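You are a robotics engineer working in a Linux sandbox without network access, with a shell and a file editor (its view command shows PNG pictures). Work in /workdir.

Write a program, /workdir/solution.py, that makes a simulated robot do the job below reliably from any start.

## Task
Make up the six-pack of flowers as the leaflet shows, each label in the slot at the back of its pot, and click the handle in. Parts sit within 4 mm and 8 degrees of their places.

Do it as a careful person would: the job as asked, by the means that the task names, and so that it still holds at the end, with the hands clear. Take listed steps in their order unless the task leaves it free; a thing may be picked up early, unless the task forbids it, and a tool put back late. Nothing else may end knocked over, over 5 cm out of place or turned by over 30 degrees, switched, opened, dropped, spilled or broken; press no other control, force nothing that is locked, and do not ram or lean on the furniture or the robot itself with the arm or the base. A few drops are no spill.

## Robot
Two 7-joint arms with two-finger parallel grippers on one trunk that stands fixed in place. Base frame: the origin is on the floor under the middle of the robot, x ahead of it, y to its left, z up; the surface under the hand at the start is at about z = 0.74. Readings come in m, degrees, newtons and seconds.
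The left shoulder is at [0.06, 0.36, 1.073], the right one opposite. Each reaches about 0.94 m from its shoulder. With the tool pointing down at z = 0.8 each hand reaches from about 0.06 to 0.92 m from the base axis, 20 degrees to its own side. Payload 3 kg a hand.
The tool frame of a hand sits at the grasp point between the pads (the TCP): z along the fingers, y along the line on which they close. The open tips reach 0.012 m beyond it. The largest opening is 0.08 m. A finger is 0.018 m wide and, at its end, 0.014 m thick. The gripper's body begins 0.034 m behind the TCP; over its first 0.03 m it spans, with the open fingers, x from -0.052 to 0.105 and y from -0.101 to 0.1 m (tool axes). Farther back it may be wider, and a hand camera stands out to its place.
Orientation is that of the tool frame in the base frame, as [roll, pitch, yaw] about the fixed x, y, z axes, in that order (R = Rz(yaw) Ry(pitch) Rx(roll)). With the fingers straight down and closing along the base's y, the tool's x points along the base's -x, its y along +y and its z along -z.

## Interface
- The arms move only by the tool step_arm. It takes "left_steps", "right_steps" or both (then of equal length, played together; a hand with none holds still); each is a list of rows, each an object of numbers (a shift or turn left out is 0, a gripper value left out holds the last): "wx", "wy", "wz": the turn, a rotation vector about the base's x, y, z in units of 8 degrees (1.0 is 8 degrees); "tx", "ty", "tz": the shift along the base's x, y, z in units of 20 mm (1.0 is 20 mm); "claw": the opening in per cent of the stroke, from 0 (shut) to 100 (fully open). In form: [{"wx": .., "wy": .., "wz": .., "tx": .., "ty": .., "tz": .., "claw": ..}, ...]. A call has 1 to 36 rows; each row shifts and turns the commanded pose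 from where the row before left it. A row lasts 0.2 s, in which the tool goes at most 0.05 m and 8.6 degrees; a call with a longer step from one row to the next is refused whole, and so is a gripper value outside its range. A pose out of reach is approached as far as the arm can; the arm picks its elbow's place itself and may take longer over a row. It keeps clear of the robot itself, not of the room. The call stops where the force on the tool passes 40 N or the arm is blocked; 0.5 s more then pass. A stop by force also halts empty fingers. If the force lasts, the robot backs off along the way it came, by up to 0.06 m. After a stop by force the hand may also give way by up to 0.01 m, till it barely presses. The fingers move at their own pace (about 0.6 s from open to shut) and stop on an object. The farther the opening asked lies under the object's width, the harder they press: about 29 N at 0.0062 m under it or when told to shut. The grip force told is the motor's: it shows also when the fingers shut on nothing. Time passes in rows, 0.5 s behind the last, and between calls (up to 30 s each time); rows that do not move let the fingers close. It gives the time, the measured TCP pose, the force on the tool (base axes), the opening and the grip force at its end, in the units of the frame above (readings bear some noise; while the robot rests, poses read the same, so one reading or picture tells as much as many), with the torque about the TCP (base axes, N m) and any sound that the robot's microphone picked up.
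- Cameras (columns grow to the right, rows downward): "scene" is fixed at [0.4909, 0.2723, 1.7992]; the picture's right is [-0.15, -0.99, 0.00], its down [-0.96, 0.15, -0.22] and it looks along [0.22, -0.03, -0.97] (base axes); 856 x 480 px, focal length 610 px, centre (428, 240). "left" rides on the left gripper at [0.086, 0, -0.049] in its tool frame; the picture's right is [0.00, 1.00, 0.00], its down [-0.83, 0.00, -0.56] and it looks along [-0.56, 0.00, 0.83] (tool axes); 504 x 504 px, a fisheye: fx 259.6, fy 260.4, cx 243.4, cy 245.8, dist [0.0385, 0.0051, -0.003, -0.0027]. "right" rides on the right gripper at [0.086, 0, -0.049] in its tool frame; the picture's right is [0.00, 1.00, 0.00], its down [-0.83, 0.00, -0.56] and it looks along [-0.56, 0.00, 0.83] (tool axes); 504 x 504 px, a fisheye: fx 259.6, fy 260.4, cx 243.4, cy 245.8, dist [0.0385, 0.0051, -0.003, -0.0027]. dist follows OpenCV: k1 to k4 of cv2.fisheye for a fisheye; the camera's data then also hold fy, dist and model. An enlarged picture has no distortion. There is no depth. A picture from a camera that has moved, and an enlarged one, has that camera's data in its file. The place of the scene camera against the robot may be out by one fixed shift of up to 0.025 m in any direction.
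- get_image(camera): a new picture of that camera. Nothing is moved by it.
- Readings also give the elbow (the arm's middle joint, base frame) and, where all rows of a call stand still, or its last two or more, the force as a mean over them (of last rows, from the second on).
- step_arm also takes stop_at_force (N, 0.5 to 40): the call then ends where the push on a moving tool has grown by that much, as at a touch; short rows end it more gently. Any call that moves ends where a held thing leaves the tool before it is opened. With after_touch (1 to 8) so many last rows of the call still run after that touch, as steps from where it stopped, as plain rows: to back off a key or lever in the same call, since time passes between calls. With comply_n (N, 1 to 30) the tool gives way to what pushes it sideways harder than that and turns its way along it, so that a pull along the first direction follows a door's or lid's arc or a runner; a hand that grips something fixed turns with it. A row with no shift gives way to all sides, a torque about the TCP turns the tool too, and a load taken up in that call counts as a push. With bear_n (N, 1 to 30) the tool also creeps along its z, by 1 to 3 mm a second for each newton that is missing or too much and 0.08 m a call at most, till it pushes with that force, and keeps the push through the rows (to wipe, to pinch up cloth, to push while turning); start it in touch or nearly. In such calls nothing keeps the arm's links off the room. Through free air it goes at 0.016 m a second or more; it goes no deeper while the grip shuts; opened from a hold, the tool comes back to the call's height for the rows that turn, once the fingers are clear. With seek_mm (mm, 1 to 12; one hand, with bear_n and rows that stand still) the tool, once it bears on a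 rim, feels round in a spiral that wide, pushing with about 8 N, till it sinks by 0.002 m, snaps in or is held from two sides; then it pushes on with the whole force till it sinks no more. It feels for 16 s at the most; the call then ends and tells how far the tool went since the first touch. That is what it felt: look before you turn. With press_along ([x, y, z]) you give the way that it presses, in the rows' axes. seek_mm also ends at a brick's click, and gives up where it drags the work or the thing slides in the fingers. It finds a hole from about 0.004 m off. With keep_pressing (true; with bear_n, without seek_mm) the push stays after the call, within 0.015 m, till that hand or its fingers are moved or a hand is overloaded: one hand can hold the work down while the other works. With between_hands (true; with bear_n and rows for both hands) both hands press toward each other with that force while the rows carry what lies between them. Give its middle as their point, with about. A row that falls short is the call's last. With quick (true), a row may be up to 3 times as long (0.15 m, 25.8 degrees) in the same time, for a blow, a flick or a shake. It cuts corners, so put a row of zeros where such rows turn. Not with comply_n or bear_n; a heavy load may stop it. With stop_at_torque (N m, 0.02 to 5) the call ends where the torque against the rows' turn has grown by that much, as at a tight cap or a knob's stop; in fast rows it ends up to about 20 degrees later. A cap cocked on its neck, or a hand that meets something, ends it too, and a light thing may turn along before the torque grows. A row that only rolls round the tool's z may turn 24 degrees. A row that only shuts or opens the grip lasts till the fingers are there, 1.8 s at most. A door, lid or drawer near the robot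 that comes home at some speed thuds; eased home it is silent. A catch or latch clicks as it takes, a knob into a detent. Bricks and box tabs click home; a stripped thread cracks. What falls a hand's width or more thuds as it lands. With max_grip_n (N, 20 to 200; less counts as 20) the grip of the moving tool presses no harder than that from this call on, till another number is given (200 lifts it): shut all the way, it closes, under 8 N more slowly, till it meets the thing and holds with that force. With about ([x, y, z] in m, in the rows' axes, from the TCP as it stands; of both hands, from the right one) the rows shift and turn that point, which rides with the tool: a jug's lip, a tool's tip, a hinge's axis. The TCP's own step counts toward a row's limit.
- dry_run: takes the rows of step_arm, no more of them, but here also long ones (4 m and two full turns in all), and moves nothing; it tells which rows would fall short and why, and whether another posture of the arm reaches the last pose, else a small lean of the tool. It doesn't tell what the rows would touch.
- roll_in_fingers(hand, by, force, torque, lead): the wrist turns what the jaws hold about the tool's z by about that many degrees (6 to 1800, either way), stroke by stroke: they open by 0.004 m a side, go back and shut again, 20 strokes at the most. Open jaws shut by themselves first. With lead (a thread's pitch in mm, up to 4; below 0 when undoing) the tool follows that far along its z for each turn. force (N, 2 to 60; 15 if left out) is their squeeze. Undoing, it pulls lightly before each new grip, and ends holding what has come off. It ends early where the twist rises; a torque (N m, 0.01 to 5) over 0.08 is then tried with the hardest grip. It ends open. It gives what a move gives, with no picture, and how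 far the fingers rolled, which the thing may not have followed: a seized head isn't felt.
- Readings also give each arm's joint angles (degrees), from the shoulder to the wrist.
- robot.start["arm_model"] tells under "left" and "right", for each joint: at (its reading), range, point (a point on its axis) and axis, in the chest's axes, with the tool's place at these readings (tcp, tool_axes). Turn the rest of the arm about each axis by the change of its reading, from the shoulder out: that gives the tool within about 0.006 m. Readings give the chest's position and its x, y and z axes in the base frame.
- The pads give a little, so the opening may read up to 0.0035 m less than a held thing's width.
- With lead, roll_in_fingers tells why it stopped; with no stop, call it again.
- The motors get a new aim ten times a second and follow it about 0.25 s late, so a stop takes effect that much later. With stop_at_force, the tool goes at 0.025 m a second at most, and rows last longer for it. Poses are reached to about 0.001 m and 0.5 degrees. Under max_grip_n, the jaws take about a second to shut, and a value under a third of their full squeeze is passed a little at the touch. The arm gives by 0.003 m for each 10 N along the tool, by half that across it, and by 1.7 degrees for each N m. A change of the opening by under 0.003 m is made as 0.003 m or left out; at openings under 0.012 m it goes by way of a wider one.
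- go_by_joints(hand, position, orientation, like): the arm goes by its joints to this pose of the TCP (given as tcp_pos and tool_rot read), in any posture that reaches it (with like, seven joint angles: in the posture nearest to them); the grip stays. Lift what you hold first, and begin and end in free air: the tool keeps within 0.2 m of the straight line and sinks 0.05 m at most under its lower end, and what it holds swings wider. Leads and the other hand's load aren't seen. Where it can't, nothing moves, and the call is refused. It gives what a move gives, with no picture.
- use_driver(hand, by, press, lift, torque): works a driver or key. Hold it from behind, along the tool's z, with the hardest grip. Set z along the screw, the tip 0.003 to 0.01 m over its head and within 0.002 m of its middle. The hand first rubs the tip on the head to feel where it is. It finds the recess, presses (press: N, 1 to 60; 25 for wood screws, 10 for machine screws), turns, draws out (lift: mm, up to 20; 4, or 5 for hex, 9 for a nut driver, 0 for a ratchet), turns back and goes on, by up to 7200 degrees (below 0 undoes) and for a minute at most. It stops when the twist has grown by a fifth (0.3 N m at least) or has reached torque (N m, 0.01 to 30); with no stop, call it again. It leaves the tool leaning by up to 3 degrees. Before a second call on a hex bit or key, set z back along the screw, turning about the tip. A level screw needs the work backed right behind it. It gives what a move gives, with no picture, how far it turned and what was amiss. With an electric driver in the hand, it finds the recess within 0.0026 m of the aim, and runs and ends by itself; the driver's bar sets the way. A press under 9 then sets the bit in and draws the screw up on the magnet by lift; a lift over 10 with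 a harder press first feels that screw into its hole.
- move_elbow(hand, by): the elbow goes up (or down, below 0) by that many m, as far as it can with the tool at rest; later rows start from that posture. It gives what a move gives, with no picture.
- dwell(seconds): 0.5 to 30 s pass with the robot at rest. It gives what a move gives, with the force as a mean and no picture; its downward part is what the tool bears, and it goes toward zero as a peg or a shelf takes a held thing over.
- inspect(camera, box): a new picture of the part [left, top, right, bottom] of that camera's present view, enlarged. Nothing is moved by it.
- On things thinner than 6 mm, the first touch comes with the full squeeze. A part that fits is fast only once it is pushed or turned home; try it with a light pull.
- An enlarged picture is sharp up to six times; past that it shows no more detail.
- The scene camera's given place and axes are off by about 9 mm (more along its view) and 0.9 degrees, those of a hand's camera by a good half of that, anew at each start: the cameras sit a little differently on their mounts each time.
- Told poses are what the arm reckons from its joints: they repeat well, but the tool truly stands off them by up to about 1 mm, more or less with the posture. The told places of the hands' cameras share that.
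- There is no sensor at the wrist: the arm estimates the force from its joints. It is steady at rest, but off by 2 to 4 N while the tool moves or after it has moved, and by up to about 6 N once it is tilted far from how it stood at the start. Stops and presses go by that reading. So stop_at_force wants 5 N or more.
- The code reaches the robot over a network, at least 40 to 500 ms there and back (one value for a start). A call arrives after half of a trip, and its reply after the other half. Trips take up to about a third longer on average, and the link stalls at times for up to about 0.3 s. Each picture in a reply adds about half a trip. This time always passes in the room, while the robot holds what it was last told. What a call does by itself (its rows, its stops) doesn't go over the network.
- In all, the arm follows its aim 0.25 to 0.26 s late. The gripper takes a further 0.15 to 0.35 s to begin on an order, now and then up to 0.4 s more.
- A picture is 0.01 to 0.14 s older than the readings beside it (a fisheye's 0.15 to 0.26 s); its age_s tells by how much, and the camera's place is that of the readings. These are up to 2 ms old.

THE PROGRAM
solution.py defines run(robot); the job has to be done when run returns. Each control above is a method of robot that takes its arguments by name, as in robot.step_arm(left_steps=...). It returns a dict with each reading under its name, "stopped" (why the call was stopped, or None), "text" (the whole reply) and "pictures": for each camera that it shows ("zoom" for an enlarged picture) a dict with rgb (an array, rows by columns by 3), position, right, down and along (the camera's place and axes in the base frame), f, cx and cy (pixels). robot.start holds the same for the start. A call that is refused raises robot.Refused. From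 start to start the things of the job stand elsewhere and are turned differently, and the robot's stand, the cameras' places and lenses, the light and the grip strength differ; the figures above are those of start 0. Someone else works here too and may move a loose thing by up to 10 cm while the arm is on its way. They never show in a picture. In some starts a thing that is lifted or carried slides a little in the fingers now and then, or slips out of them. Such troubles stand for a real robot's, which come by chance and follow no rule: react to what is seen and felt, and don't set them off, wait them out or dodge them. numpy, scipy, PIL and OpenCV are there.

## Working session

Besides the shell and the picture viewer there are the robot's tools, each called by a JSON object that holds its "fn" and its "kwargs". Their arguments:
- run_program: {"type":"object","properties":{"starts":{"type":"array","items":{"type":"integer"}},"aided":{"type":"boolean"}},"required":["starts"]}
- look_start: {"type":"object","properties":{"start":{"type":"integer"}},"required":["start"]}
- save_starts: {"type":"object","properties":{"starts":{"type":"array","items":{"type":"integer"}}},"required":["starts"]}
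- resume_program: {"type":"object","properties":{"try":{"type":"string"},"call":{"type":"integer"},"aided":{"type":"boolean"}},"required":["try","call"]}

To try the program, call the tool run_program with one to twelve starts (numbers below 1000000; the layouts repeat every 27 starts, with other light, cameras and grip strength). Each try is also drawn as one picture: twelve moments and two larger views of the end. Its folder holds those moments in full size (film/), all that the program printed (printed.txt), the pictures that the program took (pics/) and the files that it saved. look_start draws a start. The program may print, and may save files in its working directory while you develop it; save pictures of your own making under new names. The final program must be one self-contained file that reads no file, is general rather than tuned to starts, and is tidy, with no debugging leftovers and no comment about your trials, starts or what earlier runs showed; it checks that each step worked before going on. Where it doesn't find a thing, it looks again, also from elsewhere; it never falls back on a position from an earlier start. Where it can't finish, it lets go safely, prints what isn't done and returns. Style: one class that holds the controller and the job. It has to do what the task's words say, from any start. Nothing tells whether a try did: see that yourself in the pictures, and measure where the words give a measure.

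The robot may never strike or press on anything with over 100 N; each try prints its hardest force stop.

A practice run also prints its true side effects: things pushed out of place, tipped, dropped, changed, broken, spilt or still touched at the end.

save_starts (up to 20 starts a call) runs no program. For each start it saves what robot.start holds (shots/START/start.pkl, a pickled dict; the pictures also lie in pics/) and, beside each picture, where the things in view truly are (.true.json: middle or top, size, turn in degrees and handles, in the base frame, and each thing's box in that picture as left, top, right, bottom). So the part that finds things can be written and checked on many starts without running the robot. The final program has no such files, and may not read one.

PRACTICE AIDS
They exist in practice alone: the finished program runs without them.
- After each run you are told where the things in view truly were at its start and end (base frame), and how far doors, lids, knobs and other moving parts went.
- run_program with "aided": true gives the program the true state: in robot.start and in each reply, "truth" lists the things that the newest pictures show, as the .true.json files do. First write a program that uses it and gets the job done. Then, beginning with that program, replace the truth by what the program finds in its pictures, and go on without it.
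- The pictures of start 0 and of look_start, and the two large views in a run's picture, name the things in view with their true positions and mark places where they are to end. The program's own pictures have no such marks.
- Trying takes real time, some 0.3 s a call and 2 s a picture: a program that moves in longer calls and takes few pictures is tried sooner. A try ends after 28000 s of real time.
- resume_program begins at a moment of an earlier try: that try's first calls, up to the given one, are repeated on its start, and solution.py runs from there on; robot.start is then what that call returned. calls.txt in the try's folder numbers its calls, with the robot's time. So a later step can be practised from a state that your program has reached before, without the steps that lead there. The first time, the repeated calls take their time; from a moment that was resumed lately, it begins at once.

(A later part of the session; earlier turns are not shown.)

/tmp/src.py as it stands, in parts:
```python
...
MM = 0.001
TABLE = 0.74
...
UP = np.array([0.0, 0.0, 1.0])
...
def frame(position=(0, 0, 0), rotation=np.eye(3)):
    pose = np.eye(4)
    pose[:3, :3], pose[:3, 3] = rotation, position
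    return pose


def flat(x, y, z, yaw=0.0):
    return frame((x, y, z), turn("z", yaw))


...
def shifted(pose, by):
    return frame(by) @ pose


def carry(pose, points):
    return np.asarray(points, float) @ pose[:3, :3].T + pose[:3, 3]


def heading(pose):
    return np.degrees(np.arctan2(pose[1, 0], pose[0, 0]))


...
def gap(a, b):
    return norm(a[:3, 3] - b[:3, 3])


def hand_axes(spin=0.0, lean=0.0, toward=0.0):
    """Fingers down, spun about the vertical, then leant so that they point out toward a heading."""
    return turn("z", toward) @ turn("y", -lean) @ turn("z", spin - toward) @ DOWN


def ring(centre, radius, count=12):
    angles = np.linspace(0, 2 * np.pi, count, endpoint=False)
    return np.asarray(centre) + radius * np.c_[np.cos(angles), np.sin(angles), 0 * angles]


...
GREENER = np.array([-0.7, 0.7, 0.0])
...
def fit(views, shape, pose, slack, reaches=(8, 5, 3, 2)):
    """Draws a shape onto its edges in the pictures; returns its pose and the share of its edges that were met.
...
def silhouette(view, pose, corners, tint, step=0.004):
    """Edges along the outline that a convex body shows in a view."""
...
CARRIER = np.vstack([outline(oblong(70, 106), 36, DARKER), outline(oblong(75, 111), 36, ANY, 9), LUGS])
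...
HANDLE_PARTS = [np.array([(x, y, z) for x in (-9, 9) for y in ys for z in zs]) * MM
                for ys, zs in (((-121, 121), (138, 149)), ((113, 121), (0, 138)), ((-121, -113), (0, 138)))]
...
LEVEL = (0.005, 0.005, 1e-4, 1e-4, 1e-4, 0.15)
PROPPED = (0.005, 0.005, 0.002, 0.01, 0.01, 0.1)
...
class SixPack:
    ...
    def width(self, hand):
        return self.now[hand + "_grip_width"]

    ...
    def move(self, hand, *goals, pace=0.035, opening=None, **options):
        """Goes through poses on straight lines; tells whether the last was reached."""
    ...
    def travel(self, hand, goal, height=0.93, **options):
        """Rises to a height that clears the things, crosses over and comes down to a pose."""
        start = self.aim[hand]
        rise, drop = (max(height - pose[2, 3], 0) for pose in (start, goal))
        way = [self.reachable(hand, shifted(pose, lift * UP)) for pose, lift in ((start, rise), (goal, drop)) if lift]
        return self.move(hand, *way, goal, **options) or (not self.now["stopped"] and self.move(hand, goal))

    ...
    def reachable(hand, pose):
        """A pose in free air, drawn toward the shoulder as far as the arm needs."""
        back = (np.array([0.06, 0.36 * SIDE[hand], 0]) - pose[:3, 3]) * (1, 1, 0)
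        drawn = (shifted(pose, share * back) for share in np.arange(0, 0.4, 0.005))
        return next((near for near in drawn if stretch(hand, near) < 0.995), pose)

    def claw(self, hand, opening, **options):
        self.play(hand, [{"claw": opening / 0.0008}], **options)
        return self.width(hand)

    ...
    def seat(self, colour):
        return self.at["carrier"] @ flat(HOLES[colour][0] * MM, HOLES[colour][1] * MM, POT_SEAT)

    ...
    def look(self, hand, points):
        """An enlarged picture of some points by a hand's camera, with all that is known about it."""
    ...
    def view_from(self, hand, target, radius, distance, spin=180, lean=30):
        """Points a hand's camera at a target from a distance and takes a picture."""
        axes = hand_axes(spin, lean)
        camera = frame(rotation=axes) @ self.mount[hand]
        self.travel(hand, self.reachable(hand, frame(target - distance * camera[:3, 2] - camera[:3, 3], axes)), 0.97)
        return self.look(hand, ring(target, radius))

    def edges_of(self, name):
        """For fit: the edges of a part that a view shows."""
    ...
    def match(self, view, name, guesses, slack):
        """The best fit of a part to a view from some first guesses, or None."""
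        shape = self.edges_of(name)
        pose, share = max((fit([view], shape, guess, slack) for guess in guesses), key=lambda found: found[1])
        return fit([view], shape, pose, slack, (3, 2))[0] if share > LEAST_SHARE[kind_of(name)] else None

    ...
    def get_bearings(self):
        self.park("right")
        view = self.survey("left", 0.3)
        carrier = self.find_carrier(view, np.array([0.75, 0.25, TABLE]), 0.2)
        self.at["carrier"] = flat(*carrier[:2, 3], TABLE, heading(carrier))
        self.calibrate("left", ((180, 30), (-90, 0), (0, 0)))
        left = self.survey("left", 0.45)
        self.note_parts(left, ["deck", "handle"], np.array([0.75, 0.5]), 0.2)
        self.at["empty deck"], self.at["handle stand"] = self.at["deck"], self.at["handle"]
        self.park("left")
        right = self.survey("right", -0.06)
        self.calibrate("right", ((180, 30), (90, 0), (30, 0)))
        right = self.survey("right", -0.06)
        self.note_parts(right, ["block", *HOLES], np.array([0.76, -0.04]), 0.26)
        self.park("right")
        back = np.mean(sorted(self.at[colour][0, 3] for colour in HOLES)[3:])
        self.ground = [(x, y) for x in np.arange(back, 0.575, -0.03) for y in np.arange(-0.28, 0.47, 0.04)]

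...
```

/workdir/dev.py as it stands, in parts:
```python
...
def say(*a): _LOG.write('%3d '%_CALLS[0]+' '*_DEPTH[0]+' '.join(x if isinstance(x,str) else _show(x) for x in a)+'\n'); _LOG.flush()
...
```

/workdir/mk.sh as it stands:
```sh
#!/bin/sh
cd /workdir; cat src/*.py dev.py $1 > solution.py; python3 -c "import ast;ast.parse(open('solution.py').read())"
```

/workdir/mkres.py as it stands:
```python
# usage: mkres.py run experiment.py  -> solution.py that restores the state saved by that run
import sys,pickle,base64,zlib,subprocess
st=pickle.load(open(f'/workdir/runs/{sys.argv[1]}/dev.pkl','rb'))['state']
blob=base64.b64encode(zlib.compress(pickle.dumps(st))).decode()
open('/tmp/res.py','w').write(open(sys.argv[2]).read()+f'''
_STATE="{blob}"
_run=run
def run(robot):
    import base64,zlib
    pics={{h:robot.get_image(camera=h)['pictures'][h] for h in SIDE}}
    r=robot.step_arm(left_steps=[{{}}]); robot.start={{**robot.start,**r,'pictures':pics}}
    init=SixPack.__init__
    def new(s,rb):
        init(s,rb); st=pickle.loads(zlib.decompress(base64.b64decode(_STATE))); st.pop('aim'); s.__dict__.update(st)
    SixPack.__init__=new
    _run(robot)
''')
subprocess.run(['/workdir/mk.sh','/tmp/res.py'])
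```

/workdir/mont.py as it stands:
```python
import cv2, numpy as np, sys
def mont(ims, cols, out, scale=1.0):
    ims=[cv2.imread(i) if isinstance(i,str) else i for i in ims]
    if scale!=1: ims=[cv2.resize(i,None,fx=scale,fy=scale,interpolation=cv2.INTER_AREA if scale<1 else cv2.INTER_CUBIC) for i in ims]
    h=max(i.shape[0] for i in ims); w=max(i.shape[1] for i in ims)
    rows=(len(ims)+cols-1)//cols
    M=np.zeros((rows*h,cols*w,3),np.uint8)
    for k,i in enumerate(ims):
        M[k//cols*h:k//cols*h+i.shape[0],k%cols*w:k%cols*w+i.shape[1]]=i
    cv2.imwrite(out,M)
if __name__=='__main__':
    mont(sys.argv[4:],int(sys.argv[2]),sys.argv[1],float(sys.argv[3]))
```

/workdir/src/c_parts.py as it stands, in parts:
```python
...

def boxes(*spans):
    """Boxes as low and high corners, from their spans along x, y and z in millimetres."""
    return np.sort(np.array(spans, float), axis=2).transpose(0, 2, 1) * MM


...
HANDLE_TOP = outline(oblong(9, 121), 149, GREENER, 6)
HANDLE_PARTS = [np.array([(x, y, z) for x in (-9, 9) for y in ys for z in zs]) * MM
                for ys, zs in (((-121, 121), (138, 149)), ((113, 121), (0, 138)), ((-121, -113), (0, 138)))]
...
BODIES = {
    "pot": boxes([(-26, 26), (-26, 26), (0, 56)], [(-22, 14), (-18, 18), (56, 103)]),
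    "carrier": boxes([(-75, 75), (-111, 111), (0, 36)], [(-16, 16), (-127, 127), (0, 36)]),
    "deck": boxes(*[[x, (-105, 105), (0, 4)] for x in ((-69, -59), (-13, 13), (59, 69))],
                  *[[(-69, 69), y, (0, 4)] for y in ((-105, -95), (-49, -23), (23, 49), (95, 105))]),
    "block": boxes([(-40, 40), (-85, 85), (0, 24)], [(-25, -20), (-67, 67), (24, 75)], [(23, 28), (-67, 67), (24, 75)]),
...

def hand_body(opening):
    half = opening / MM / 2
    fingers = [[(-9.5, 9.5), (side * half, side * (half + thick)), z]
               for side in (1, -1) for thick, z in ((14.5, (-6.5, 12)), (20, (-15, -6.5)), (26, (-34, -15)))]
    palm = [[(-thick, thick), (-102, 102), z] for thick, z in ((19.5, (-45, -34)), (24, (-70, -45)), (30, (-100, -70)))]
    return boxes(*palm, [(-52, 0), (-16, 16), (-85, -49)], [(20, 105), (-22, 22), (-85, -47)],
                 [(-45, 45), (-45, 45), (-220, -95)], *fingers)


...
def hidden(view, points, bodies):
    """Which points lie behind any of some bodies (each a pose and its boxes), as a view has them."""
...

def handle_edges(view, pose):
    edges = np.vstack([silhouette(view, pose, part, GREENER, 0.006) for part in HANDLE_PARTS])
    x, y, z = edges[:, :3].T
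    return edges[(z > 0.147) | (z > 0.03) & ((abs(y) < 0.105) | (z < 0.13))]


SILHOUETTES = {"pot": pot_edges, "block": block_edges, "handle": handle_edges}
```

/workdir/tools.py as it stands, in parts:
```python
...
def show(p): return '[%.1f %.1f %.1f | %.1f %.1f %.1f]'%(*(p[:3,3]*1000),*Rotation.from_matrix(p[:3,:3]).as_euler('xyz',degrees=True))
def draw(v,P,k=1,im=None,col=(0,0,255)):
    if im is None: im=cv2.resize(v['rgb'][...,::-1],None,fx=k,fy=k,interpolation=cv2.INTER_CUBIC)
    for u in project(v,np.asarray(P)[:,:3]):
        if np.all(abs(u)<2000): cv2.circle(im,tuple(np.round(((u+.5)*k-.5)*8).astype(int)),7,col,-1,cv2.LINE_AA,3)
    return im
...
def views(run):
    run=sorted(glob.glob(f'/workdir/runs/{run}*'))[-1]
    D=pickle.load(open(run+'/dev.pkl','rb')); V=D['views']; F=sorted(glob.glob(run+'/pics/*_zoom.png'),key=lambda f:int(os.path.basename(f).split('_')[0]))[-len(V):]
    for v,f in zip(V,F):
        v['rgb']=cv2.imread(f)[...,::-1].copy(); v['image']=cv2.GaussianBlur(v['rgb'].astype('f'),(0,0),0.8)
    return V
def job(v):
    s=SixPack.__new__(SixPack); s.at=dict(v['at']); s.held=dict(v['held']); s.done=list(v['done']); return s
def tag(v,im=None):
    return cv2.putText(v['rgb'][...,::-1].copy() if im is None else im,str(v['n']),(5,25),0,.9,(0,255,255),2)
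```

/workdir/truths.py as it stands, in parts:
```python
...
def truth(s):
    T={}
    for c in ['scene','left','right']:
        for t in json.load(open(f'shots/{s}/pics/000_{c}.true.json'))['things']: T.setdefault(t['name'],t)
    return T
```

```bash
cd /workdir && cat runs/013_start19/trace.txt | cut -c1-190; cat > t11.py <<'E'
from tools import *
V=views(sys.argv[1]); idx=eval(sys.argv[2])
mont([tag(V[i]) for i in idx],int(sys.argv[3]),'v/a.png',float(sys.argv[4]))
E
python3 t11.py 013 "[-3,-2,-1]" 3 0.8
```

```text
  1 meas [747.0 145.8 797.7|-0.0 -0.0 -16.0] rel [2.25 0.02 3.27] 0.77 1.00 [0.4 0.0 0.0|-0.0 -0.0 -0.7]
  3 meas [746.8 145.5 797.7|-0.0 -0.0 -16.5] rel [0.62 0.16 3.63] 0.51 0.95 [0.3 -0.0 0.0|0.0 0.1 0.3]
  5 meas [746.8 145.6 797.6|-0.0 -0.0 -16.8] rel [-0.68  0.23  2.38] 0.77 0.85 [0.2 0.0 0.0|-0.0 -0.0 -0.7]
  7 meas [746.7 145.3 797.6|-0.0 -0.0 -16.9] rel [-0.01  0.56  2.62] 0.77 1.00 [0.4 0.0 0.0|-0.0 -0.0 -0.6]
  8 move left ok [746.6 145.7 862.7|179.8 0.1 74.0] err [ 0.2 -0.  -0. ] F [-0.5 -1.  -0.2] 
  8 RESULT 0 True [ 0.48  0.3  -7.89]
  9 meas [747.3 146.7 797.5|-0.0 -0.0 -16.8] rel [-0.06 -1.24 -7.84] 0.75 0.88 [0.0 0.0 0.0|-0.0 -0.0 -0.6]
 11 meas [747.2 146.4 797.5|-0.0 -0.0 -16.5] rel [ 0.07 -0.75  3.25] 0.77 0.97 [0.2 0.0 -0.0|-0.0 0.0 -0.6]
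 13 meas [747.1 146.2 797.5|-0.0 -0.0 -16.3] rel [ 0.91 -0.31  3.  ] 0.79 1.00 [0.1 0.0 -0.0|-0.0 0.0 -0.7]
 14 move left ok [747.3 145.8 862.6|179.8 0.2 74.0] err [ 0.1 -0.5  0.1] F [-0.4 -1.5 -0.3] 
 14 RESULT 0.7 True [ 0.74 -0.59 -7.9 ]
 15 meas [747.5 146.9 797.4|0.0 -0.0 -16.3] rel [ 0.67 -1.4  -7.84] 0.76 0.68 [0.3 0.0 0.0|-0.0 -0.0 -0.6]
 17 meas [747.3 147.1 797.4|0.0 -0.0 -16.5] rel [ 1.02 -1.12  2.76] 0.72 0.88 [0.3 -0.0 0.0|0.0 0.1 0.6]
 19 meas [747.5 146.8 797.4|0.0 -0.0 -16.4] rel [-1.18  0.43  3.2 ] 0.77 0.84 [-0.1 0.0 0.0|-0.0 0.0 -0.7]
 21 meas [747.4 146.8 797.4|0.0 -0.0 -16.2] rel [-1.08 -0.42  3.44] 0.75 0.87 [0.3 0.0 0.0|-0.0 -0.0 -0.6]
 23 meas [747.5 146.7 797.3|-0.0 -0.0 -16.3] rel [-0.14  0.85  2.48] 0.71 1.00 [0.5 0.0 0.0|-0.0 -0.0 -0.6]
 24 move left ok [746.7 146.8 862.5|179.8 0.2 74.0] err [ 0.  -0.8  0.4] F [-1.  -2.7  1. ] 
 24 RESULT -0.7 True [-0.03 -0.39 -7.82]
 25 meas [747.7 147.3 797.3|-0.0 -0.0 -16.3] rel [-0.28 -1.01 -7.8 ] 0.77 1.00 [0.3 0.0 0.0|-0.0 -0.0 -0.7]
 27 meas [747.6 147.3 797.3|-0.0 -0.0 -16.2] rel [-0.29  0.21  2.41] 0.75 1.00 [0.1 0.0 -0.0|-0.0 0.0 -0.7]
 29 meas [747.4 147.2 797.3|-0.0 -0.0 -16.0] rel [1.16 0.08 2.85] 0.75 0.97 [0.3 0.0 -0.0|-0.0 0.0 -0.7]
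 30 move left STOP [748.3 147.0 869.3|179.8 0.1 74.0] err [0.3 0.  6.7] F [-0.9 -0.6  0.4] stopped in row 3 (left hand): the force on the too
 30 RESULT 1.1 False [ 1.4  -0.06 -0.95]
 31 meas [747.6 147.2 797.2|-0.0 -0.0 -15.6] rel [ 1.33 -0.08 -0.93] 0.77 0.94 [0.3 0.0 -0.0|-0.0 0.0 -0.7]
 33 meas [747.5 147.2 797.2|0.0 -0.0 -16.4] rel [ 0.73 -0.14  3.5 ] 0.43 0.82 [0.1 0.0 -0.0|-0.0 0.0 -0.0]
 35 meas [747.5 147.1 797.2|0.0 -0.0 -16.5] rel [-0.98  0.12  3.23] 0.75 1.00 [0.1 0.0 -0.0|-0.0 0.0 -0.7]
 36 move left STOP [746.5 147.7 869.3|179.8 0.1 74.0] err [0.2 0.1 7.2] F [-1.1 -0.8  0.7] stopped in row 3 (left hand): the force on the too
 36 RESULT -1.1 False [-0.83  0.2  -0.87]
 37 meas [747.5 147.3 797.1|0.0 -0.0 -16.5] rel [-1.1   0.01 -0.82] 0.77 0.95 [-0.2 0.0 0.0|-0.0 0.1 -0.5]
 39 meas [747.7 146.6 797.2|0.0 -0.0 -16.6] rel [-1.53  0.34  2.55] 0.77 0.95 [0.3 0.0 -0.0|-0.0 0.1 -0.7]
 41 meas [747.4 146.7 797.2|-0.0 -0.0 -15.9] rel [ 1.6  -0.42  2.44] 0.75 1.00 [0.3 0.0 0.0|-0.0 -0.0 -0.7]
 42 move left STOP [748.7 145.9 869.3|179.8 0.1 74.0] err [-0.5 -0.5  6.7] F [-0.3 -0.4  0.4] stopped in row 3 (left hand): the force on the too
 42 RESULT 1.6 False [ 1.94 -0.53 -0.86]
 43 meas [747.8 147.0 797.2|-0.0 -0.0 -15.8] rel [ 1.55 -0.91 -0.86] 0.77 0.97 [0.1 0.0 -0.0|-0.0 0.0 -0.7]
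 45 meas [747.6 147.1 797.1|-0.0 -0.0 -16.3] rel [-0.36  0.53  3.48] 0.49 0.97 [-1.7 -0.0 0.0|0.0 0.0 0.3]
 47 meas [747.5 147.1 797.1|-0.0 -0.0 -16.5] rel [ 0.71 -0.66  3.52] 0.64 0.97 [-0.0 0.0 0.0|-0.0 0.0 -0.3]
 49 meas [747.8 147.1 797.1|-0.0 -0.0 -16.6] rel [-1.23 -0.15  2.04] 0.65 0.95 [0.0 -0.0 0.0|0.0 0.1 0.5]
 51 meas [747.7 147.0 797.0|-0.0 -0.0 -16.6] rel [-1.48  0.2   2.97] 0.75 0.92 [0.3 0.0 0.0|-0.0 -0.0 -0.7]
 52 move left STOP [745.8 147.9 869.4|179.8 0.1 74.0] err [0.3 0.1 6.8] F [ 1.4 -1.5  0. ] stopped in row 3 (left hand): the force on the too
 52 RESULT -1.6 False [-1.48  0.2  -0.63]
 53 meas [747.5 146.8 797.0|-0.0 -0.0 -16.8] rel [-2.12  0.42 -0.64] 0.77 1.00 [-0.4 0.0 -0.0|-0.0 0.1 -0.6]
 55 meas [747.6 146.9 797.0|-0.0 -0.0 -17.0] rel [-1.84  0.38  3.29] 0.77 1.00 [0.0 0.0 -0.0|-0.0 0.1 -0.7]
 57 meas [747.6 146.7 797.0|-0.0 -0.0 -16.5] rel [-0.89 -0.38  3.02] 0.75 0.95 [0.3 0.0 0.0|-0.0 -0.0 -0.7]
 59 meas [747.8 146.5 796.9|-0.0 -0.0 -16.5] rel [0.06 1.19 2.95] 0.79 1.00 [0.2 0.0 0.0|-0.0 -0.0 -0.7]
 60 move left ok [747.4 147.1 861.6|179.8 0.2 74.0] err [-0.7  0.1 -0.6] F [ 0.2 -1.6  0.9] 
 60 RESULT 0 True [-0.01  0.21 -8.35]
 61 meas [748.1 147.3 796.9|-0.0 -0.0 -16.4] rel [ 0.05 -0.59 -8.29] 0.75 0.97 [0.4 0.0 -0.0|-0.0 0.0 -0.7]
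 62 T purple flower [0.731, 0.151, 0.774] -16 2
 62 T purple label [0.748, 0.148, 0.823] -16 0
 63 claw left 0.008 -> 0.0073
 65 T purple flower [0.731, 0.15, 0.773] -16 0
 65 T purple label [0.746, 0.147, 0.809] -16 4
 68 T purple flower [0.731, 0.15, 0.773] -16 0
 68 T purple label [0.746, 0.147, 0.809] -16 4
 69 end (deck purple yellow red orange pink white) {left[-1.3 -3.2 -10.9|0.3 0.3 0.2] right[-2.2 -7.2 4.9|-0.1 0.5 0.2]} clock 362.5
```

View /workdir/v/a.png

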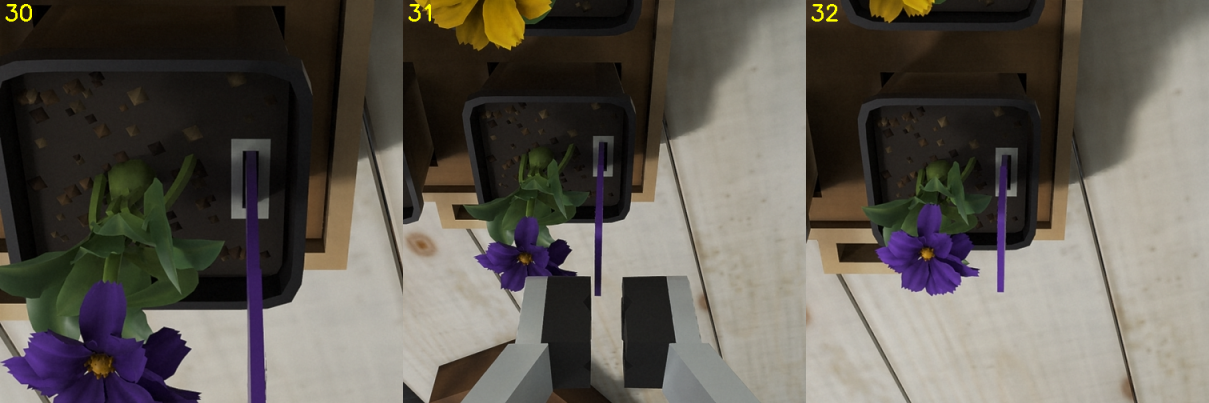

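```bash
cd /workdir && cat truths.py | head -20; cat > ex.py <<'E'
def experiment(s):
    h='left'
    H=s.at['handle']
    v=s.view_from(h,H[:3,3]+.08*UP,.16,.3,180,30); H=s.match(v,'handle',[H],PROPPED)
    H=flat(*H[:2,3],.745,heading(H))
    grip=frame((0,0,.1435),hand_axes(-90,15,0))
    s.travel(h,s.reachable(h,shifted(H@grip,.05*UP)),.97,opening=.04)
    v=s.look(h,carry(H,np.vstack(HANDLE_PARTS)*1.1)); H2=s.match(v,'handle',[H],LEVEL)
    truth(s,'handle',cam='left')
    s.move(h,H@grip,stop_at_force=8); s.claw(h,0,max_grip_n=20)
    say('F',np.array(s.now['left_force']),np.array(s.now['left_wrist_torque']))
    truth(s,'handle','stand',cam='left')
    v=s.look(h,carry(H,np.vstack(HANDLE_PARTS)*1.1))
    s.move(h,shifted(H@grip,.04*UP),pace=.01); say(s.width(h))
    truth(s,'handle','stand',cam='left')
    s.claw(h,0,max_grip_n=200)
    truth(s,'handle','stand',cam='left')
    C=s.at['carrier']; seat=C@flat(0,0,.005)
    g0=frame((0,0,.1435),hand_axes(-90))
    s.travel(h,shifted(seat@g0,.05*UP),1.02)
    truth(s,'handle',cam='left')
    v=s.look(h,carry(C,CARRIER[:,:3]*1.1))
    tip=carry(C,(0,-.117,.04))
    v=s.view_from('right',tip,.04,.2,90,0)
    v=s.look('right',carry(C,[(x,y,z) for x in(-.08,.08) for y in(-.13,.13) for z in(0,.2)]))
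    truth(s,'handle',cam='right')
E
python3 mkres.py 010_start19 ex.py
```

```text
import json,pickle,numpy as np
def truth(s):
    T={}
    for c in ['scene','left','right']:
        for t in json.load(open(f'shots/{s}/pics/000_{c}.true.json'))['things']: T.setdefault(t['name'],t)
    return T
```

{"fn": "resume_program", "kwargs": {"try": "010_start19", "call": 130, "aided": true}}

```text
start 19: the program ran to its end; ended at 315 s after 23 calls; force stops 0; side effects: pack handle is still touched; picture: runs/014_start19/film.png
truly, at the start (base frame, m): plant carrier middle [0.716, 0.229, 0.758], turned -106.0 degrees; pot deck middle [0.639, 0.501, 0.758], turned -95.0 degrees; red flower middle [0.758, -0.094, 0.768], turned -75.0 degrees; red label middle [0.606, -0.127, 0.78], turned -76.0 degrees; yellow flower middle [0.734, -0.202, 0.768], turned -93.0 degrees; yellow label middle [0.669, -0.168, 0.78], turned -76.0 degrees; purple flower middle [0.746, 0.032, 0.768], turned -100.0 degrees; purple label middle [0.642, -0.061, 0.78], turned -76.0 degrees; white flower middle [0.813, -0.218, 0.768], turned -82.0 degrees; white label middle [0.622, -0.18, 0.78], turned -76.0 degrees; orange flower middle [0.626, 0.034, 0.768], turned -128.0 degrees; orange label middle [0.595, -0.073, 0.78], turned -76.0 degrees; pink flower middle [0.825, 0.009, 0.768], turned -82.0 degrees; pink label middle [0.655, -0.115, 0.78], turned -76.0 degrees; carrier handle middle [0.836, 0.538, 0.819], turned -91.0 degrees; yellow flower leaves middle [0.731, -0.2, 0.822], turned to 0.0 degrees (shut 0.0, open 75.0)
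truly, at the end (base frame, m): plant carrier middle [0.716, 0.229, 0.758], turned -106.0 degrees; pot deck middle [0.716, 0.228, 0.771], turned -107.0 degrees; red flower middle [0.771, 0.287, 0.773], turned -107.0 degrees; red label middle [0.606, -0.127, 0.78], turned -76.0 degrees; yellow flower middle [0.751, 0.218, 0.773], turned -107.0 degrees; yellow label middle [0.669, -0.168, 0.78], turned -76.0 degrees; purple flower middle [0.73, 0.149, 0.773], turned -107.0 degrees; purple label middle [0.642, -0.061, 0.78], turned -76.0 degrees; white flower middle [0.703, 0.308, 0.773], turned -107.0 degrees; white label middle [0.622, -0.18, 0.78], turned -76.0 degrees; orange flower middle [0.682, 0.239, 0.773], turned -105.0 degrees; orange label middle [0.595, -0.073, 0.78], turned -76.0 degrees; pink flower middle [0.661, 0.17, 0.773], turned -106.0 degrees; pink label middle [0.655, -0.115, 0.78], turned -76.0 degrees; carrier handle middle [0.7, 0.234, 0.871], turned -107.0 degrees; purple flower leaves middle [0.727, 0.15, 0.826], turned to -0.0 degrees (shut 0.0, open 75.0)
truly, parts that move: yellow flower leaves turns from 0 (shut) to 75 (open) degrees: 0 at the start, 0 to 0 on the way, 0 at the end; purple flower leaves turns from 0 (shut) to 75 (open) degrees: -0 at the start, -0 to -0 on the way, -0 at the end
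```

```bash
cd /workdir && cat runs/014_start19/trace.txt | cut -c1-190; python3 t11.py 014 "range(6)" 3 0.85
```

```text
  2 match v0 handle [834.5 538.9 741.9|-0.1 0.4 -1.1] 0.67
  4 match v1 handle None 0.40
  5 T carrier handle [0.836, 0.538, 0.819] -1 0
  5 T handle block [0.836, 0.538, 0.751] -1 0
  6 move left ok [834.0 538.9 888.1|165.1 0.2 88.9] err [-0.5  0.  -0.4] F [ 0.5 -0.9 -0.9] 
  7 claw left 0 -> 0.0177
  7 F [ 0.5 -1.  -0.9] [0.11 0.02 0.07]
  8 T carrier handle [0.835, 0.538, 0.82] -1 1
  8 T handle block [0.836, 0.538, 0.751] -1 0
 10 0.0177
 11 T carrier handle [0.835, 0.538, 0.859] -1 1
 11 T handle block [0.836, 0.538, 0.751] -1 0
 12 claw left 0 -> 0.0174
 13 T carrier handle [0.835, 0.538, 0.859] -1 1
 13 T handle block [0.836, 0.538, 0.751] -1 0
 15 T carrier handle [0.699, 0.234, 0.872] -17 14
 20 T carrier handle [0.7, 0.234, 0.871] -17 14
 20 end (deck purple yellow red orange pink white) {left[-1.3 -3.2 -10.9|0.3 0.3 0.2] right[-2.2 -7.2 4.9|-0.1 0.5 0.2]} clock 314.1
```

View /workdir/v/a.png

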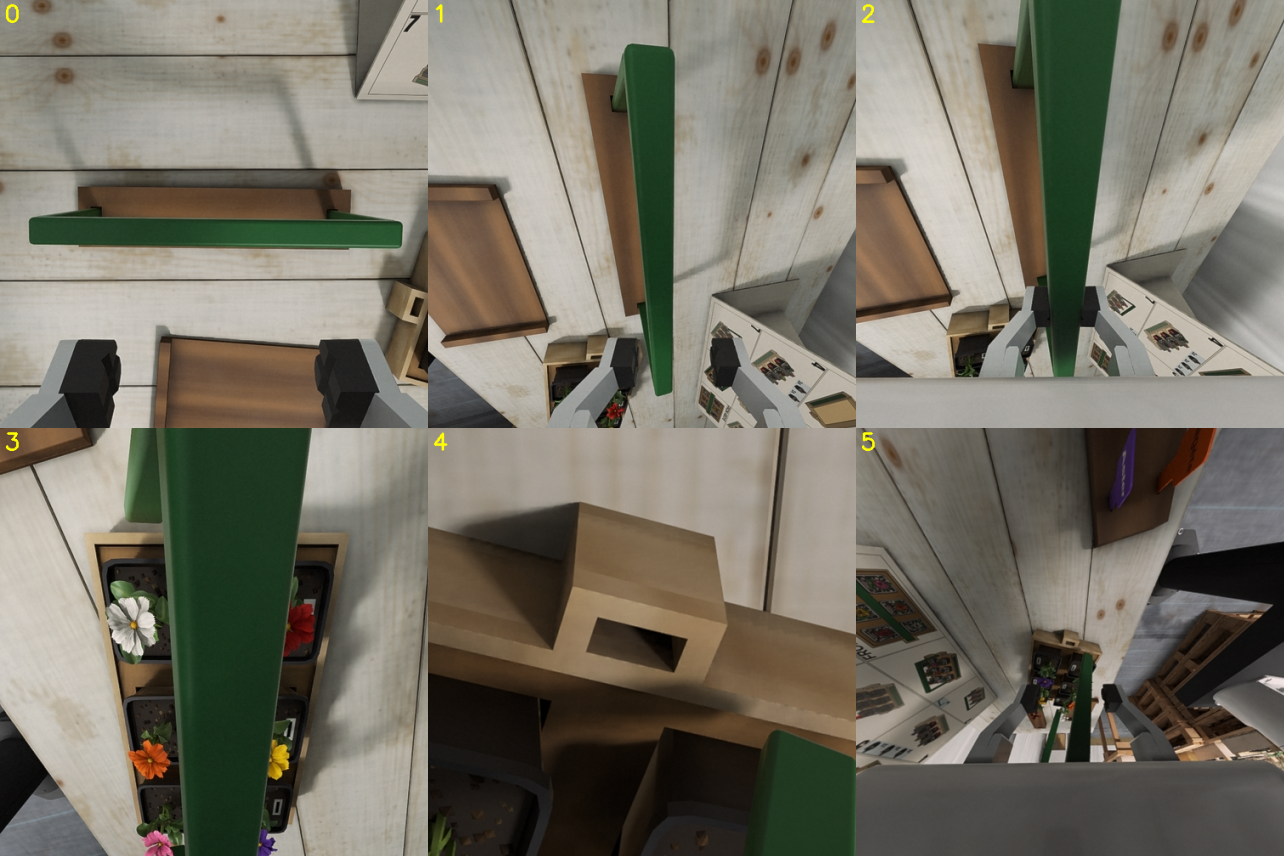

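```bash
cd /workdir && cat > ex.py <<'E'
def experiment(s):
    h='left'
    H=s.at['handle']
    v=s.view_from(h,H[:3,3]+.08*UP,.16,.3,180,30); H=s.match(v,'handle',[H],PROPPED)
    H=flat(*H[:2,3],.745,heading(H))
    grip=frame((0,0,.1435),hand_axes(-90,20,0))
    s.travel(h,s.reachable(h,shifted(H@grip,.05*UP)),.97,opening=.04)
    v=s.look(h,carry(H,np.vstack(HANDLE_PARTS)*1.1))
    s.move(h,H@grip,stop_at_force=8); s.claw(h,0,max_grip_n=200)
    s.move(h,shifted(H@grip,.04*UP),pace=.01); say(s.width(h))
    truth(s,'handle','stand',cam='left')
    C=s.at['carrier']; seat=C@flat(0,0,.036)
    s.travel(h,shifted(seat@grip,.008*UP),1.02)
    truth(s,'handle',cam='left')
    v=s.look(h,carry(C,CARRIER[:,:3]*1.1))
    v=s.look(h,ring(carry(C,(0,.117,.04)),.035))
    tip=carry(C,(0,-.117,.04))
    for sp,off in((90,(0,-.11,.16)),(-90,(-.02,-.055,.17)),(0,(-.1,-.04,.15))):
        ax=C[:3,:3]@hand_axes(sp if sp else 180); cam=frame(rotation=ax)@s.mount['right']
        g=frame(tip+C[:3,:3]@off-cam[:3,3],ax)
        if sp==0: break
        s.move('right',frame((.6,-.15,1.0),ax)); s.move('right',g,stop_at_force=8)
        v=s.look('right',ring(tip,.03))
        v=s.look('right',carry(C,[(x,y,z) for x in(-.08,.08) for y in(-.13,-.05) for z in(0,.12)]))
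    truth(s,'handle',cam='right')
E
python3 mkres.py 010_start19 ex.py
```

```text
(no output)
```

{"fn": "resume_program", "kwargs": {"try": "010_start19", "call": 130, "aided": true}}

```text
start 19: the program ran to its end; ended at 338 s after 24 calls; force stops 0; side effects: pack handle is still touched; picture: runs/015_start19/film.png
truly, at the start (base frame, m): plant carrier middle [0.716, 0.229, 0.758], turned -106.0 degrees; pot deck middle [0.639, 0.501, 0.758], turned -95.0 degrees; red flower middle [0.758, -0.094, 0.768], turned -75.0 degrees; red label middle [0.606, -0.127, 0.78], turned -76.0 degrees; yellow flower middle [0.734, -0.202, 0.768], turned -93.0 degrees; yellow label middle [0.669, -0.168, 0.78], turned -76.0 degrees; purple flower middle [0.746, 0.032, 0.768], turned -100.0 degrees; purple label middle [0.642, -0.061, 0.78], turned -76.0 degrees; white flower middle [0.813, -0.218, 0.768], turned -82.0 degrees; white label middle [0.622, -0.18, 0.78], turned -76.0 degrees; orange flower middle [0.626, 0.034, 0.768], turned -128.0 degrees; orange label middle [0.595, -0.073, 0.78], turned -76.0 degrees; pink flower middle [0.825, 0.009, 0.768], turned -82.0 degrees; pink label middle [0.655, -0.115, 0.78], turned -76.0 degrees; carrier handle middle [0.836, 0.538, 0.819], turned -91.0 degrees; yellow flower leaves middle [0.731, -0.2, 0.822], turned to 0.0 degrees (shut 0.0, open 75.0)
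truly, at the end (base frame, m): plant carrier middle [0.716, 0.229, 0.758], turned -106.0 degrees; pot deck middle [0.716, 0.228, 0.771], turned -107.0 degrees; red flower middle [0.771, 0.287, 0.773], turned -107.0 degrees; red label middle [0.606, -0.127, 0.78], turned -76.0 degrees; yellow flower middle [0.751, 0.218, 0.773], turned -107.0 degrees; yellow label middle [0.669, -0.168, 0.78], turned -76.0 degrees; purple flower middle [0.73, 0.149, 0.773], turned -107.0 degrees; purple label middle [0.642, -0.061, 0.78], turned -76.0 degrees; white flower middle [0.703, 0.308, 0.773], turned -107.0 degrees; white label middle [0.622, -0.18, 0.78], turned -76.0 degrees; orange flower middle [0.682, 0.239, 0.773], turned -105.0 degrees; orange label middle [0.595, -0.073, 0.78], turned -76.0 degrees; pink flower middle [0.661, 0.17, 0.773], turned -106.0 degrees; pink label middle [0.655, -0.115, 0.78], turned -76.0 degrees; carrier handle middle [0.715, 0.228, 0.859], turned -106.0 degrees; orange flower leaves middle [0.678, 0.238, 0.826], turned to -0.0 degrees (shut 0.0, open 75.0)
truly, parts that move: yellow flower leaves turns from 0 (shut) to 75 (open) degrees: 0 at the start, 0 to 0 on the way, 0 at the end; purple flower leaves turns from 0 (shut) to 75 (open) degrees: -0 at the start, -0 to -0 on the way, -0 at the end; orange flower leaves turns from 0 (shut) to 75 (open) degrees: -0 at the start, -0 to -0 on the way, -0 at the end
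```

```bash
cd /workdir && cat runs/015_start19/trace.txt | cut -c1-190; python3 t11.py 015 "range(2,8)" 3 0.85
```

```text
  2 match v0 handle [834.5 538.9 741.9|-0.1 0.4 -1.1] 0.67
  5 move left ok [834.1 538.7 887.4|159.8 -0.2 89.0] err [-0.4 -0.2 -1.1] F [ 0.1 -1.6 -1.1] 
  6 claw left 0 -> 0.0174
  7 0.0174
  8 T carrier handle [0.834, 0.538, 0.86] -1 0
  8 T handle block [0.836, 0.538, 0.751] -1 0
 10 T carrier handle [0.715, 0.228, 0.859] -16 0
 14 move right ok [674.8 91.4 891.1|-180.0 0.0 -106.5] err [-1.6 -1.6 -0.1] F [-1.  -0.5 -0.3] 
 18 move right ok [621.0 -12.4 900.2|179.8 -0.1 73.5] err [-1.8 -1.1 -1. ] F [-1.7  0.4 -0.2] 
 21 T carrier handle [0.715, 0.228, 0.859] -16 0
 21 end (deck purple yellow red orange pink white) {left[-1.3 -3.2 -10.9|0.3 0.3 0.2] right[-2.2 -7.2 4.9|-0.1 0.5 0.2]} clock 336.5
```

View /workdir/v/a.png

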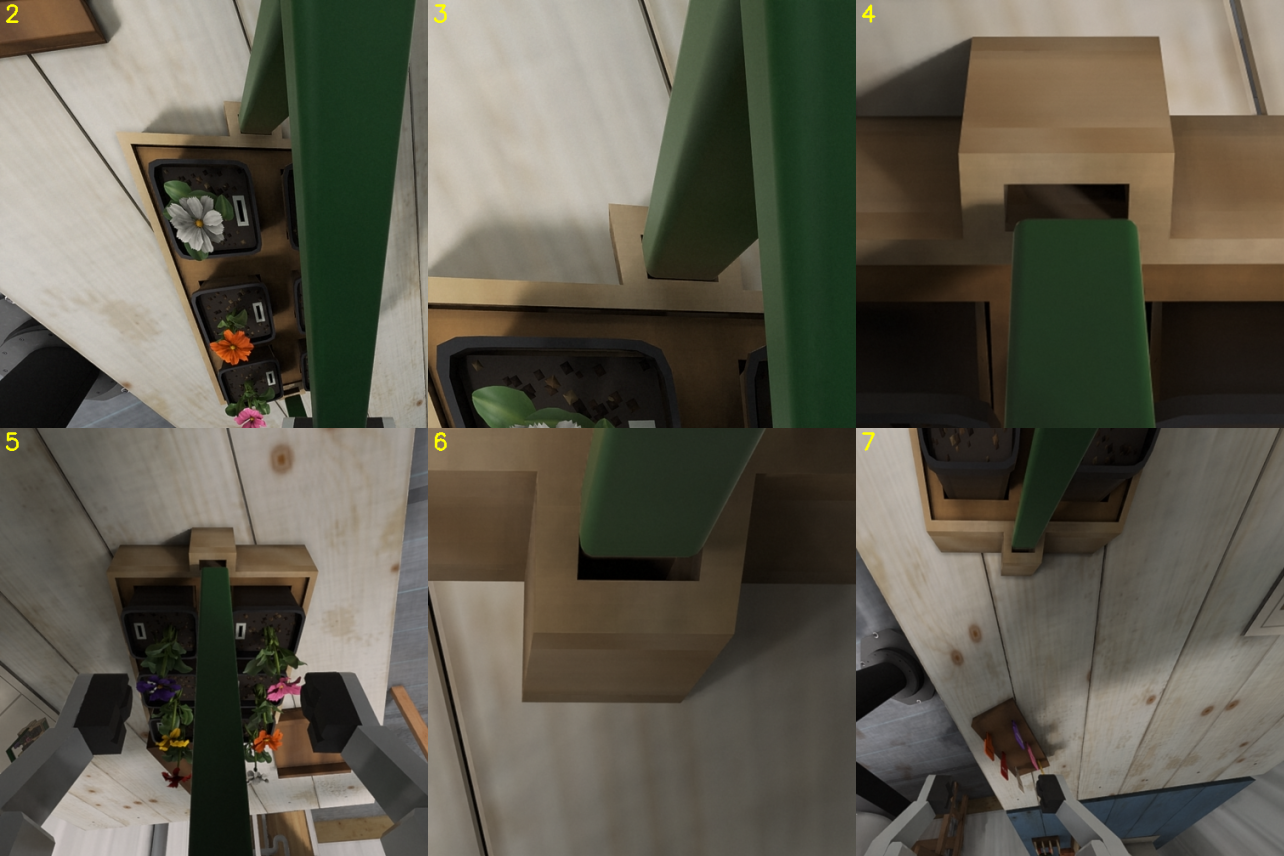

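```bash
cd /workdir && python3 - <<'E'
import re
p='src/c_parts.py'; s=open(p).read()
a=s.index('HANDLE_PARTS = ['); b=s.index('HUES =')
s=s[:a]+s[b:]
s=s.replace('''def boxes(*spans):''','''def rounded(box, radius):
    """Points on the corners of a box whose edges are rounded."""
    ways = np.array([(x, y, z) for x in range(3) for y in range(3) for z in range(3)][1:], float)
    ways = np.unique((ways / norm(ways, axis=1, keepdims=True)).round(6), axis=0)
    signs = np.array([(x, y, z) for x in (-1, 1) for y in (-1, 1) for z in (-1, 1)])[:, None]
    return (box.mean(0) + signs * ((box[1] - box[0]) / 2 + radius * (ways - 1))).reshape(-1, 3)


def boxes(*spans):''')
a=s.index('def handle_edges'); b=s.index('SILHOUETTES =')
s=s[:a]+'''def handle_edges(view, pose):
    rows, step = [], np.clip(12 * gap(view["pose"], pose) / view["f"], 0.002, 0.006)
    for k, part in enumerate(HANDLE_PARTS):
        edges = silhouette(view, pose, part, GREENER, step)
        rows.append(edges[~hidden(view, carry(pose, edges[:, :3]), [(pose, np.delete(BODIES["handle"], k, 0))])])
    edges = np.vstack(rows)
    return edges[(edges[:, 2] > 0.146) | (abs(edges[:, 1]) < 0.11) | (edges[:, 2] < 0.134)]


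'''+s[b:]
s=s.replace('''

def hand_body(opening):''','''HANDLE_PARTS = [rounded(box, 2.2 * MM) for box in BODIES["handle"] + np.array([[0, 0, 0], [0, 0, 0]]) * MM]


def hand_body(opening):''')
open(p,'w').write(s)
E
cat > t10.py <<'E'
from tools import *
V=views('015')
grip=frame((0,0,.1435),hand_axes(-90,20,0))
tool=V[2]['tool']; H0=tool@inv(grip); C0=V[2]['at']['carrier']
ims=[]
for vs in([V[2]],[V[2],V[3]],[V[4]],[V[6]]):
    s=job(V[2])
    for v in vs:
        v['bodies'].pop('handle',0); v['bodies']['handle']=(H0,BODIES['handle'])
    for k in list(vs[0]['bodies']):
        if k in('handle stand','empty deck'): pass
    H,sh=fit(vs,s.edges_of('handle'),H0,(.003,.003,.001,.01,.01,.01),(12,8,5,3,2))
    C,sc=fit(vs,s.edges_of('carrier'),C0,LEVEL,(12,8,5,3,2))
    print(show(H),'%.2f'%sh,show(C),'%.2f'%sc,'tips',np.round(carry(inv(C)@H,[(0,.117,0),(0,-.117,0)])*1000,2).tolist())
    v=vs[-1]; im=draw(v,carry(H,s.edges_of('handle')(v,H)[:,:3]),1); im=draw(v,carry(C,s.edges_of('carrier')(v,C)[:,:3]),1,im,(255,255,0)); ims.append(im)
mont(ims,2,'v/a.png',1)
E
python3 t10.py
```

```text
[715.0 229.0 783.6 | -0.1 -0.1 -16.5] 0.71 [716.7 229.6 740.4 | 0.0 0.0 -16.5] 0.91 tips [[-1.39, 115.95, 43.11], [-1.36, -118.05, 43.48]]
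[714.8 229.0 783.8 | -0.2 -0.0 -16.5] 0.69 [716.6 229.8 740.4 | 0.0 0.0 -16.5] 0.88 tips [[-1.35, 115.74, 43.02], [-1.62, -118.26, 43.98]]
[714.5 228.1 784.3 | -0.3 -0.2 -16.4] 0.96 [716.7 228.9 740.4 | 0.0 0.0 -16.8] 0.63 tips [[-2.63, 115.58, 43.31], [-1.25, -118.42, 44.64]]
[715.7 228.8 783.4 | 0.1 0.1 -16.4] 0.42 [717.3 229.1 740.4 | 0.0 0.0 -16.5] 0.59 tips [[-1.68, 116.24, 43.21], [-1.32, -117.76, 42.9]]
```

View /workdir/v/a.png

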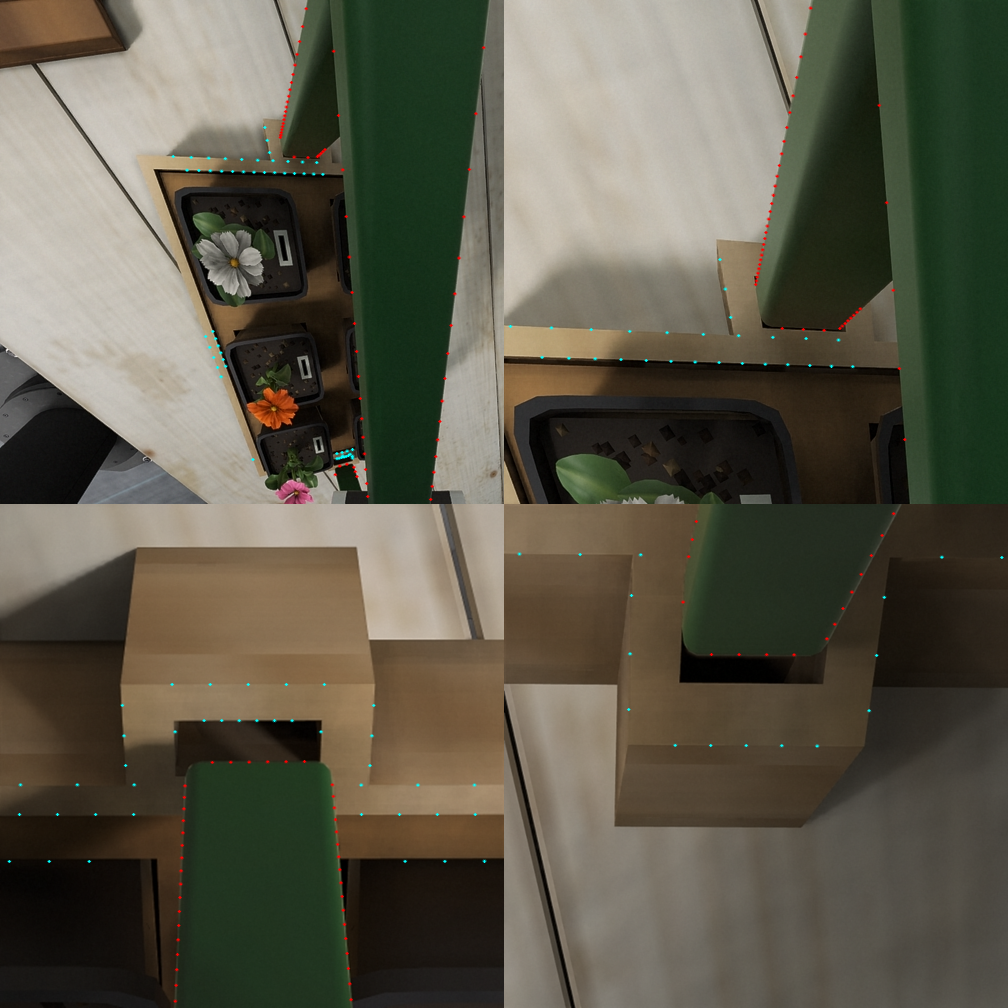

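```bash
cd /workdir && tail -26 runs/015_start19/calls.txt | head -16; cat > ex.py <<'E'
grip=frame((0,0,.1435),hand_axes(-90,20,0))
def measure(s):
    h='left'; C=s.at['carrier']
    vs=[s.look(h,ring(carry(C,(0,.11,.04)),.045)), s.look(h,ring(carry(C,(0,-.105,.04)),.045))]
    H,sh=fit(vs,s.edges_of('handle'),s.tool(h)@s.held[h][1],(.003,.003,.001,.01,.01,.01),(12,8,5,3,2))
    s.held[h]='handle',inv(s.tool(h))@H
    for v in vs: v['bodies']['handle']=H,BODIES['handle']
    C,sc=fit(vs,s.edges_of('carrier'),C,LEVEL,(12,8,5,3,2))
    s.at['carrier']=C=flat(*C[:2,3],TABLE,heading(C))
    t=carry(inv(C)@H,[(0,.117,0),(0,-.117,0)])*1000-[(0,117,36),(0,-117,36)]
    say('meas',H,C,'%.2f %.2f'%(sh,sc),str(np.round(t,2).tolist()))
    return t
def experiment(s):
    h='left'; s.at.pop('handle'); s.held[h]='handle',inv(grip)
    measure(s)
    for ex,ey in((0,0),(1,0),(-1,0),(0,1),(0,-1),(1.7,0),(0,1.7),(0,0)):
        g=s.at['carrier']@flat(ex*MM,ey*MM,.039)@inv(s.held[h][1])
        s.move(h,shifted(g,.006*UP),g,pace=.006); measure(s)
        ok=s.move(h,shifted(g,-.011*UP),pace=.004,stop_at_force=6)
        say('RESULT',ex,ey,ok); measure(s)
        s.move(h,g,pace=.005)
    ok=s.move(h,shifted(g,-.04*UP),pace=.004,stop_at_force=7); say(s.now['text']); measure(s)
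    truth(s,'handle',cam='left')
    for f in(12,18,25,32):
        ok=s.move(h,shifted(g,-.046*UP),pace=.003,stop_at_force=f); say(s.now['text'][:300]); measure(s)
        truth(s,'handle',cam='left')
E
python3 mkres.py 015_start19 ex.py
```

```text
129 280.5 s inspect
130 284.0 s step_arm
131 284.2 s get_image
132 284.6 s get_image
133 285.7 s step_arm
134 289.2 s step_arm
135 289.4 s inspect
136 293.3 s step_arm
137 293.6 s inspect
138 297.2 s step_arm
139 298.6 s step_arm
140 300.3 s step_arm
141 300.5 s get_image
142 304.8 s step_arm
143 305.0 s get_image
144 305.4 s inspect
```

{"fn": "resume_program", "kwargs": {"try": "015_start19", "call": 143, "aided": true}}

```text
start 19: the program ran to its end; ended at 372 s after 81 calls; force stops 1, the hardest at 43 N; side effects: pack handle is still touched; picture: runs/016_start19/film.png
truly, at the start (base frame, m): plant carrier middle [0.716, 0.229, 0.758], turned -106.0 degrees; pot deck middle [0.639, 0.501, 0.758], turned -95.0 degrees; red flower middle [0.758, -0.094, 0.768], turned -75.0 degrees; red label middle [0.606, -0.127, 0.78], turned -76.0 degrees; yellow flower middle [0.734, -0.202, 0.768], turned -93.0 degrees; yellow label middle [0.669, -0.168, 0.78], turned -76.0 degrees; purple flower middle [0.746, 0.032, 0.768], turned -100.0 degrees; purple label middle [0.642, -0.061, 0.78], turned -76.0 degrees; white flower middle [0.813, -0.218, 0.768], turned -82.0 degrees; white label middle [0.622, -0.18, 0.78], turned -76.0 degrees; orange flower middle [0.626, 0.034, 0.768], turned -128.0 degrees; orange label middle [0.595, -0.073, 0.78], turned -76.0 degrees; pink flower middle [0.825, 0.009, 0.768], turned -82.0 degrees; pink label middle [0.655, -0.115, 0.78], turned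 -76.0 degrees; carrier handle middle [0.836, 0.538, 0.819], turned -91.0 degrees; yellow flower leaves middle [0.731, -0.2, 0.822], turned to 0.0 degrees (shut 0.0, open 75.0)
truly, at the end (base frame, m): plant carrier middle [0.717, 0.23, 0.758], turned -106.0 degrees; pot deck middle [0.718, 0.229, 0.771], turned -107.0 degrees; red flower middle [0.772, 0.288, 0.773], turned -107.0 degrees; red label middle [0.606, -0.127, 0.78], turned -76.0 degrees; yellow flower middle [0.752, 0.219, 0.773], turned -107.0 degrees; yellow label middle [0.669, -0.168, 0.78], turned -76.0 degrees; purple flower middle [0.732, 0.15, 0.773], turned -107.0 degrees; purple label middle [0.642, -0.061, 0.78], turned -76.0 degrees; white flower middle [0.704, 0.309, 0.773], turned -107.0 degrees; white label middle [0.622, -0.18, 0.78], turned -76.0 degrees; orange flower middle [0.683, 0.239, 0.773], turned -105.0 degrees; orange label middle [0.595, -0.073, 0.78], turned -76.0 degrees; pink flower middle [0.662, 0.171, 0.773], turned -106.0 degrees; pink label middle [0.655, -0.115, 0.78], turned -76.0 degrees; carrier handle middle [0.717, 0.229, 0.82], turned -106.0 degrees; orange flower leaves middle [0.679, 0.239, 0.826], turned to -0.0 degrees (shut 0.0, open 75.0)
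truly, parts that move: yellow flower leaves turns from 0 (shut) to 75 (open) degrees: 0 at the start, 0 to 0 on the way, 0 at the end; orange flower leaves turns from 0 (shut) to 75 (open) degrees: -0 at the start, -0 to -0 on the way, -0 at the end
```

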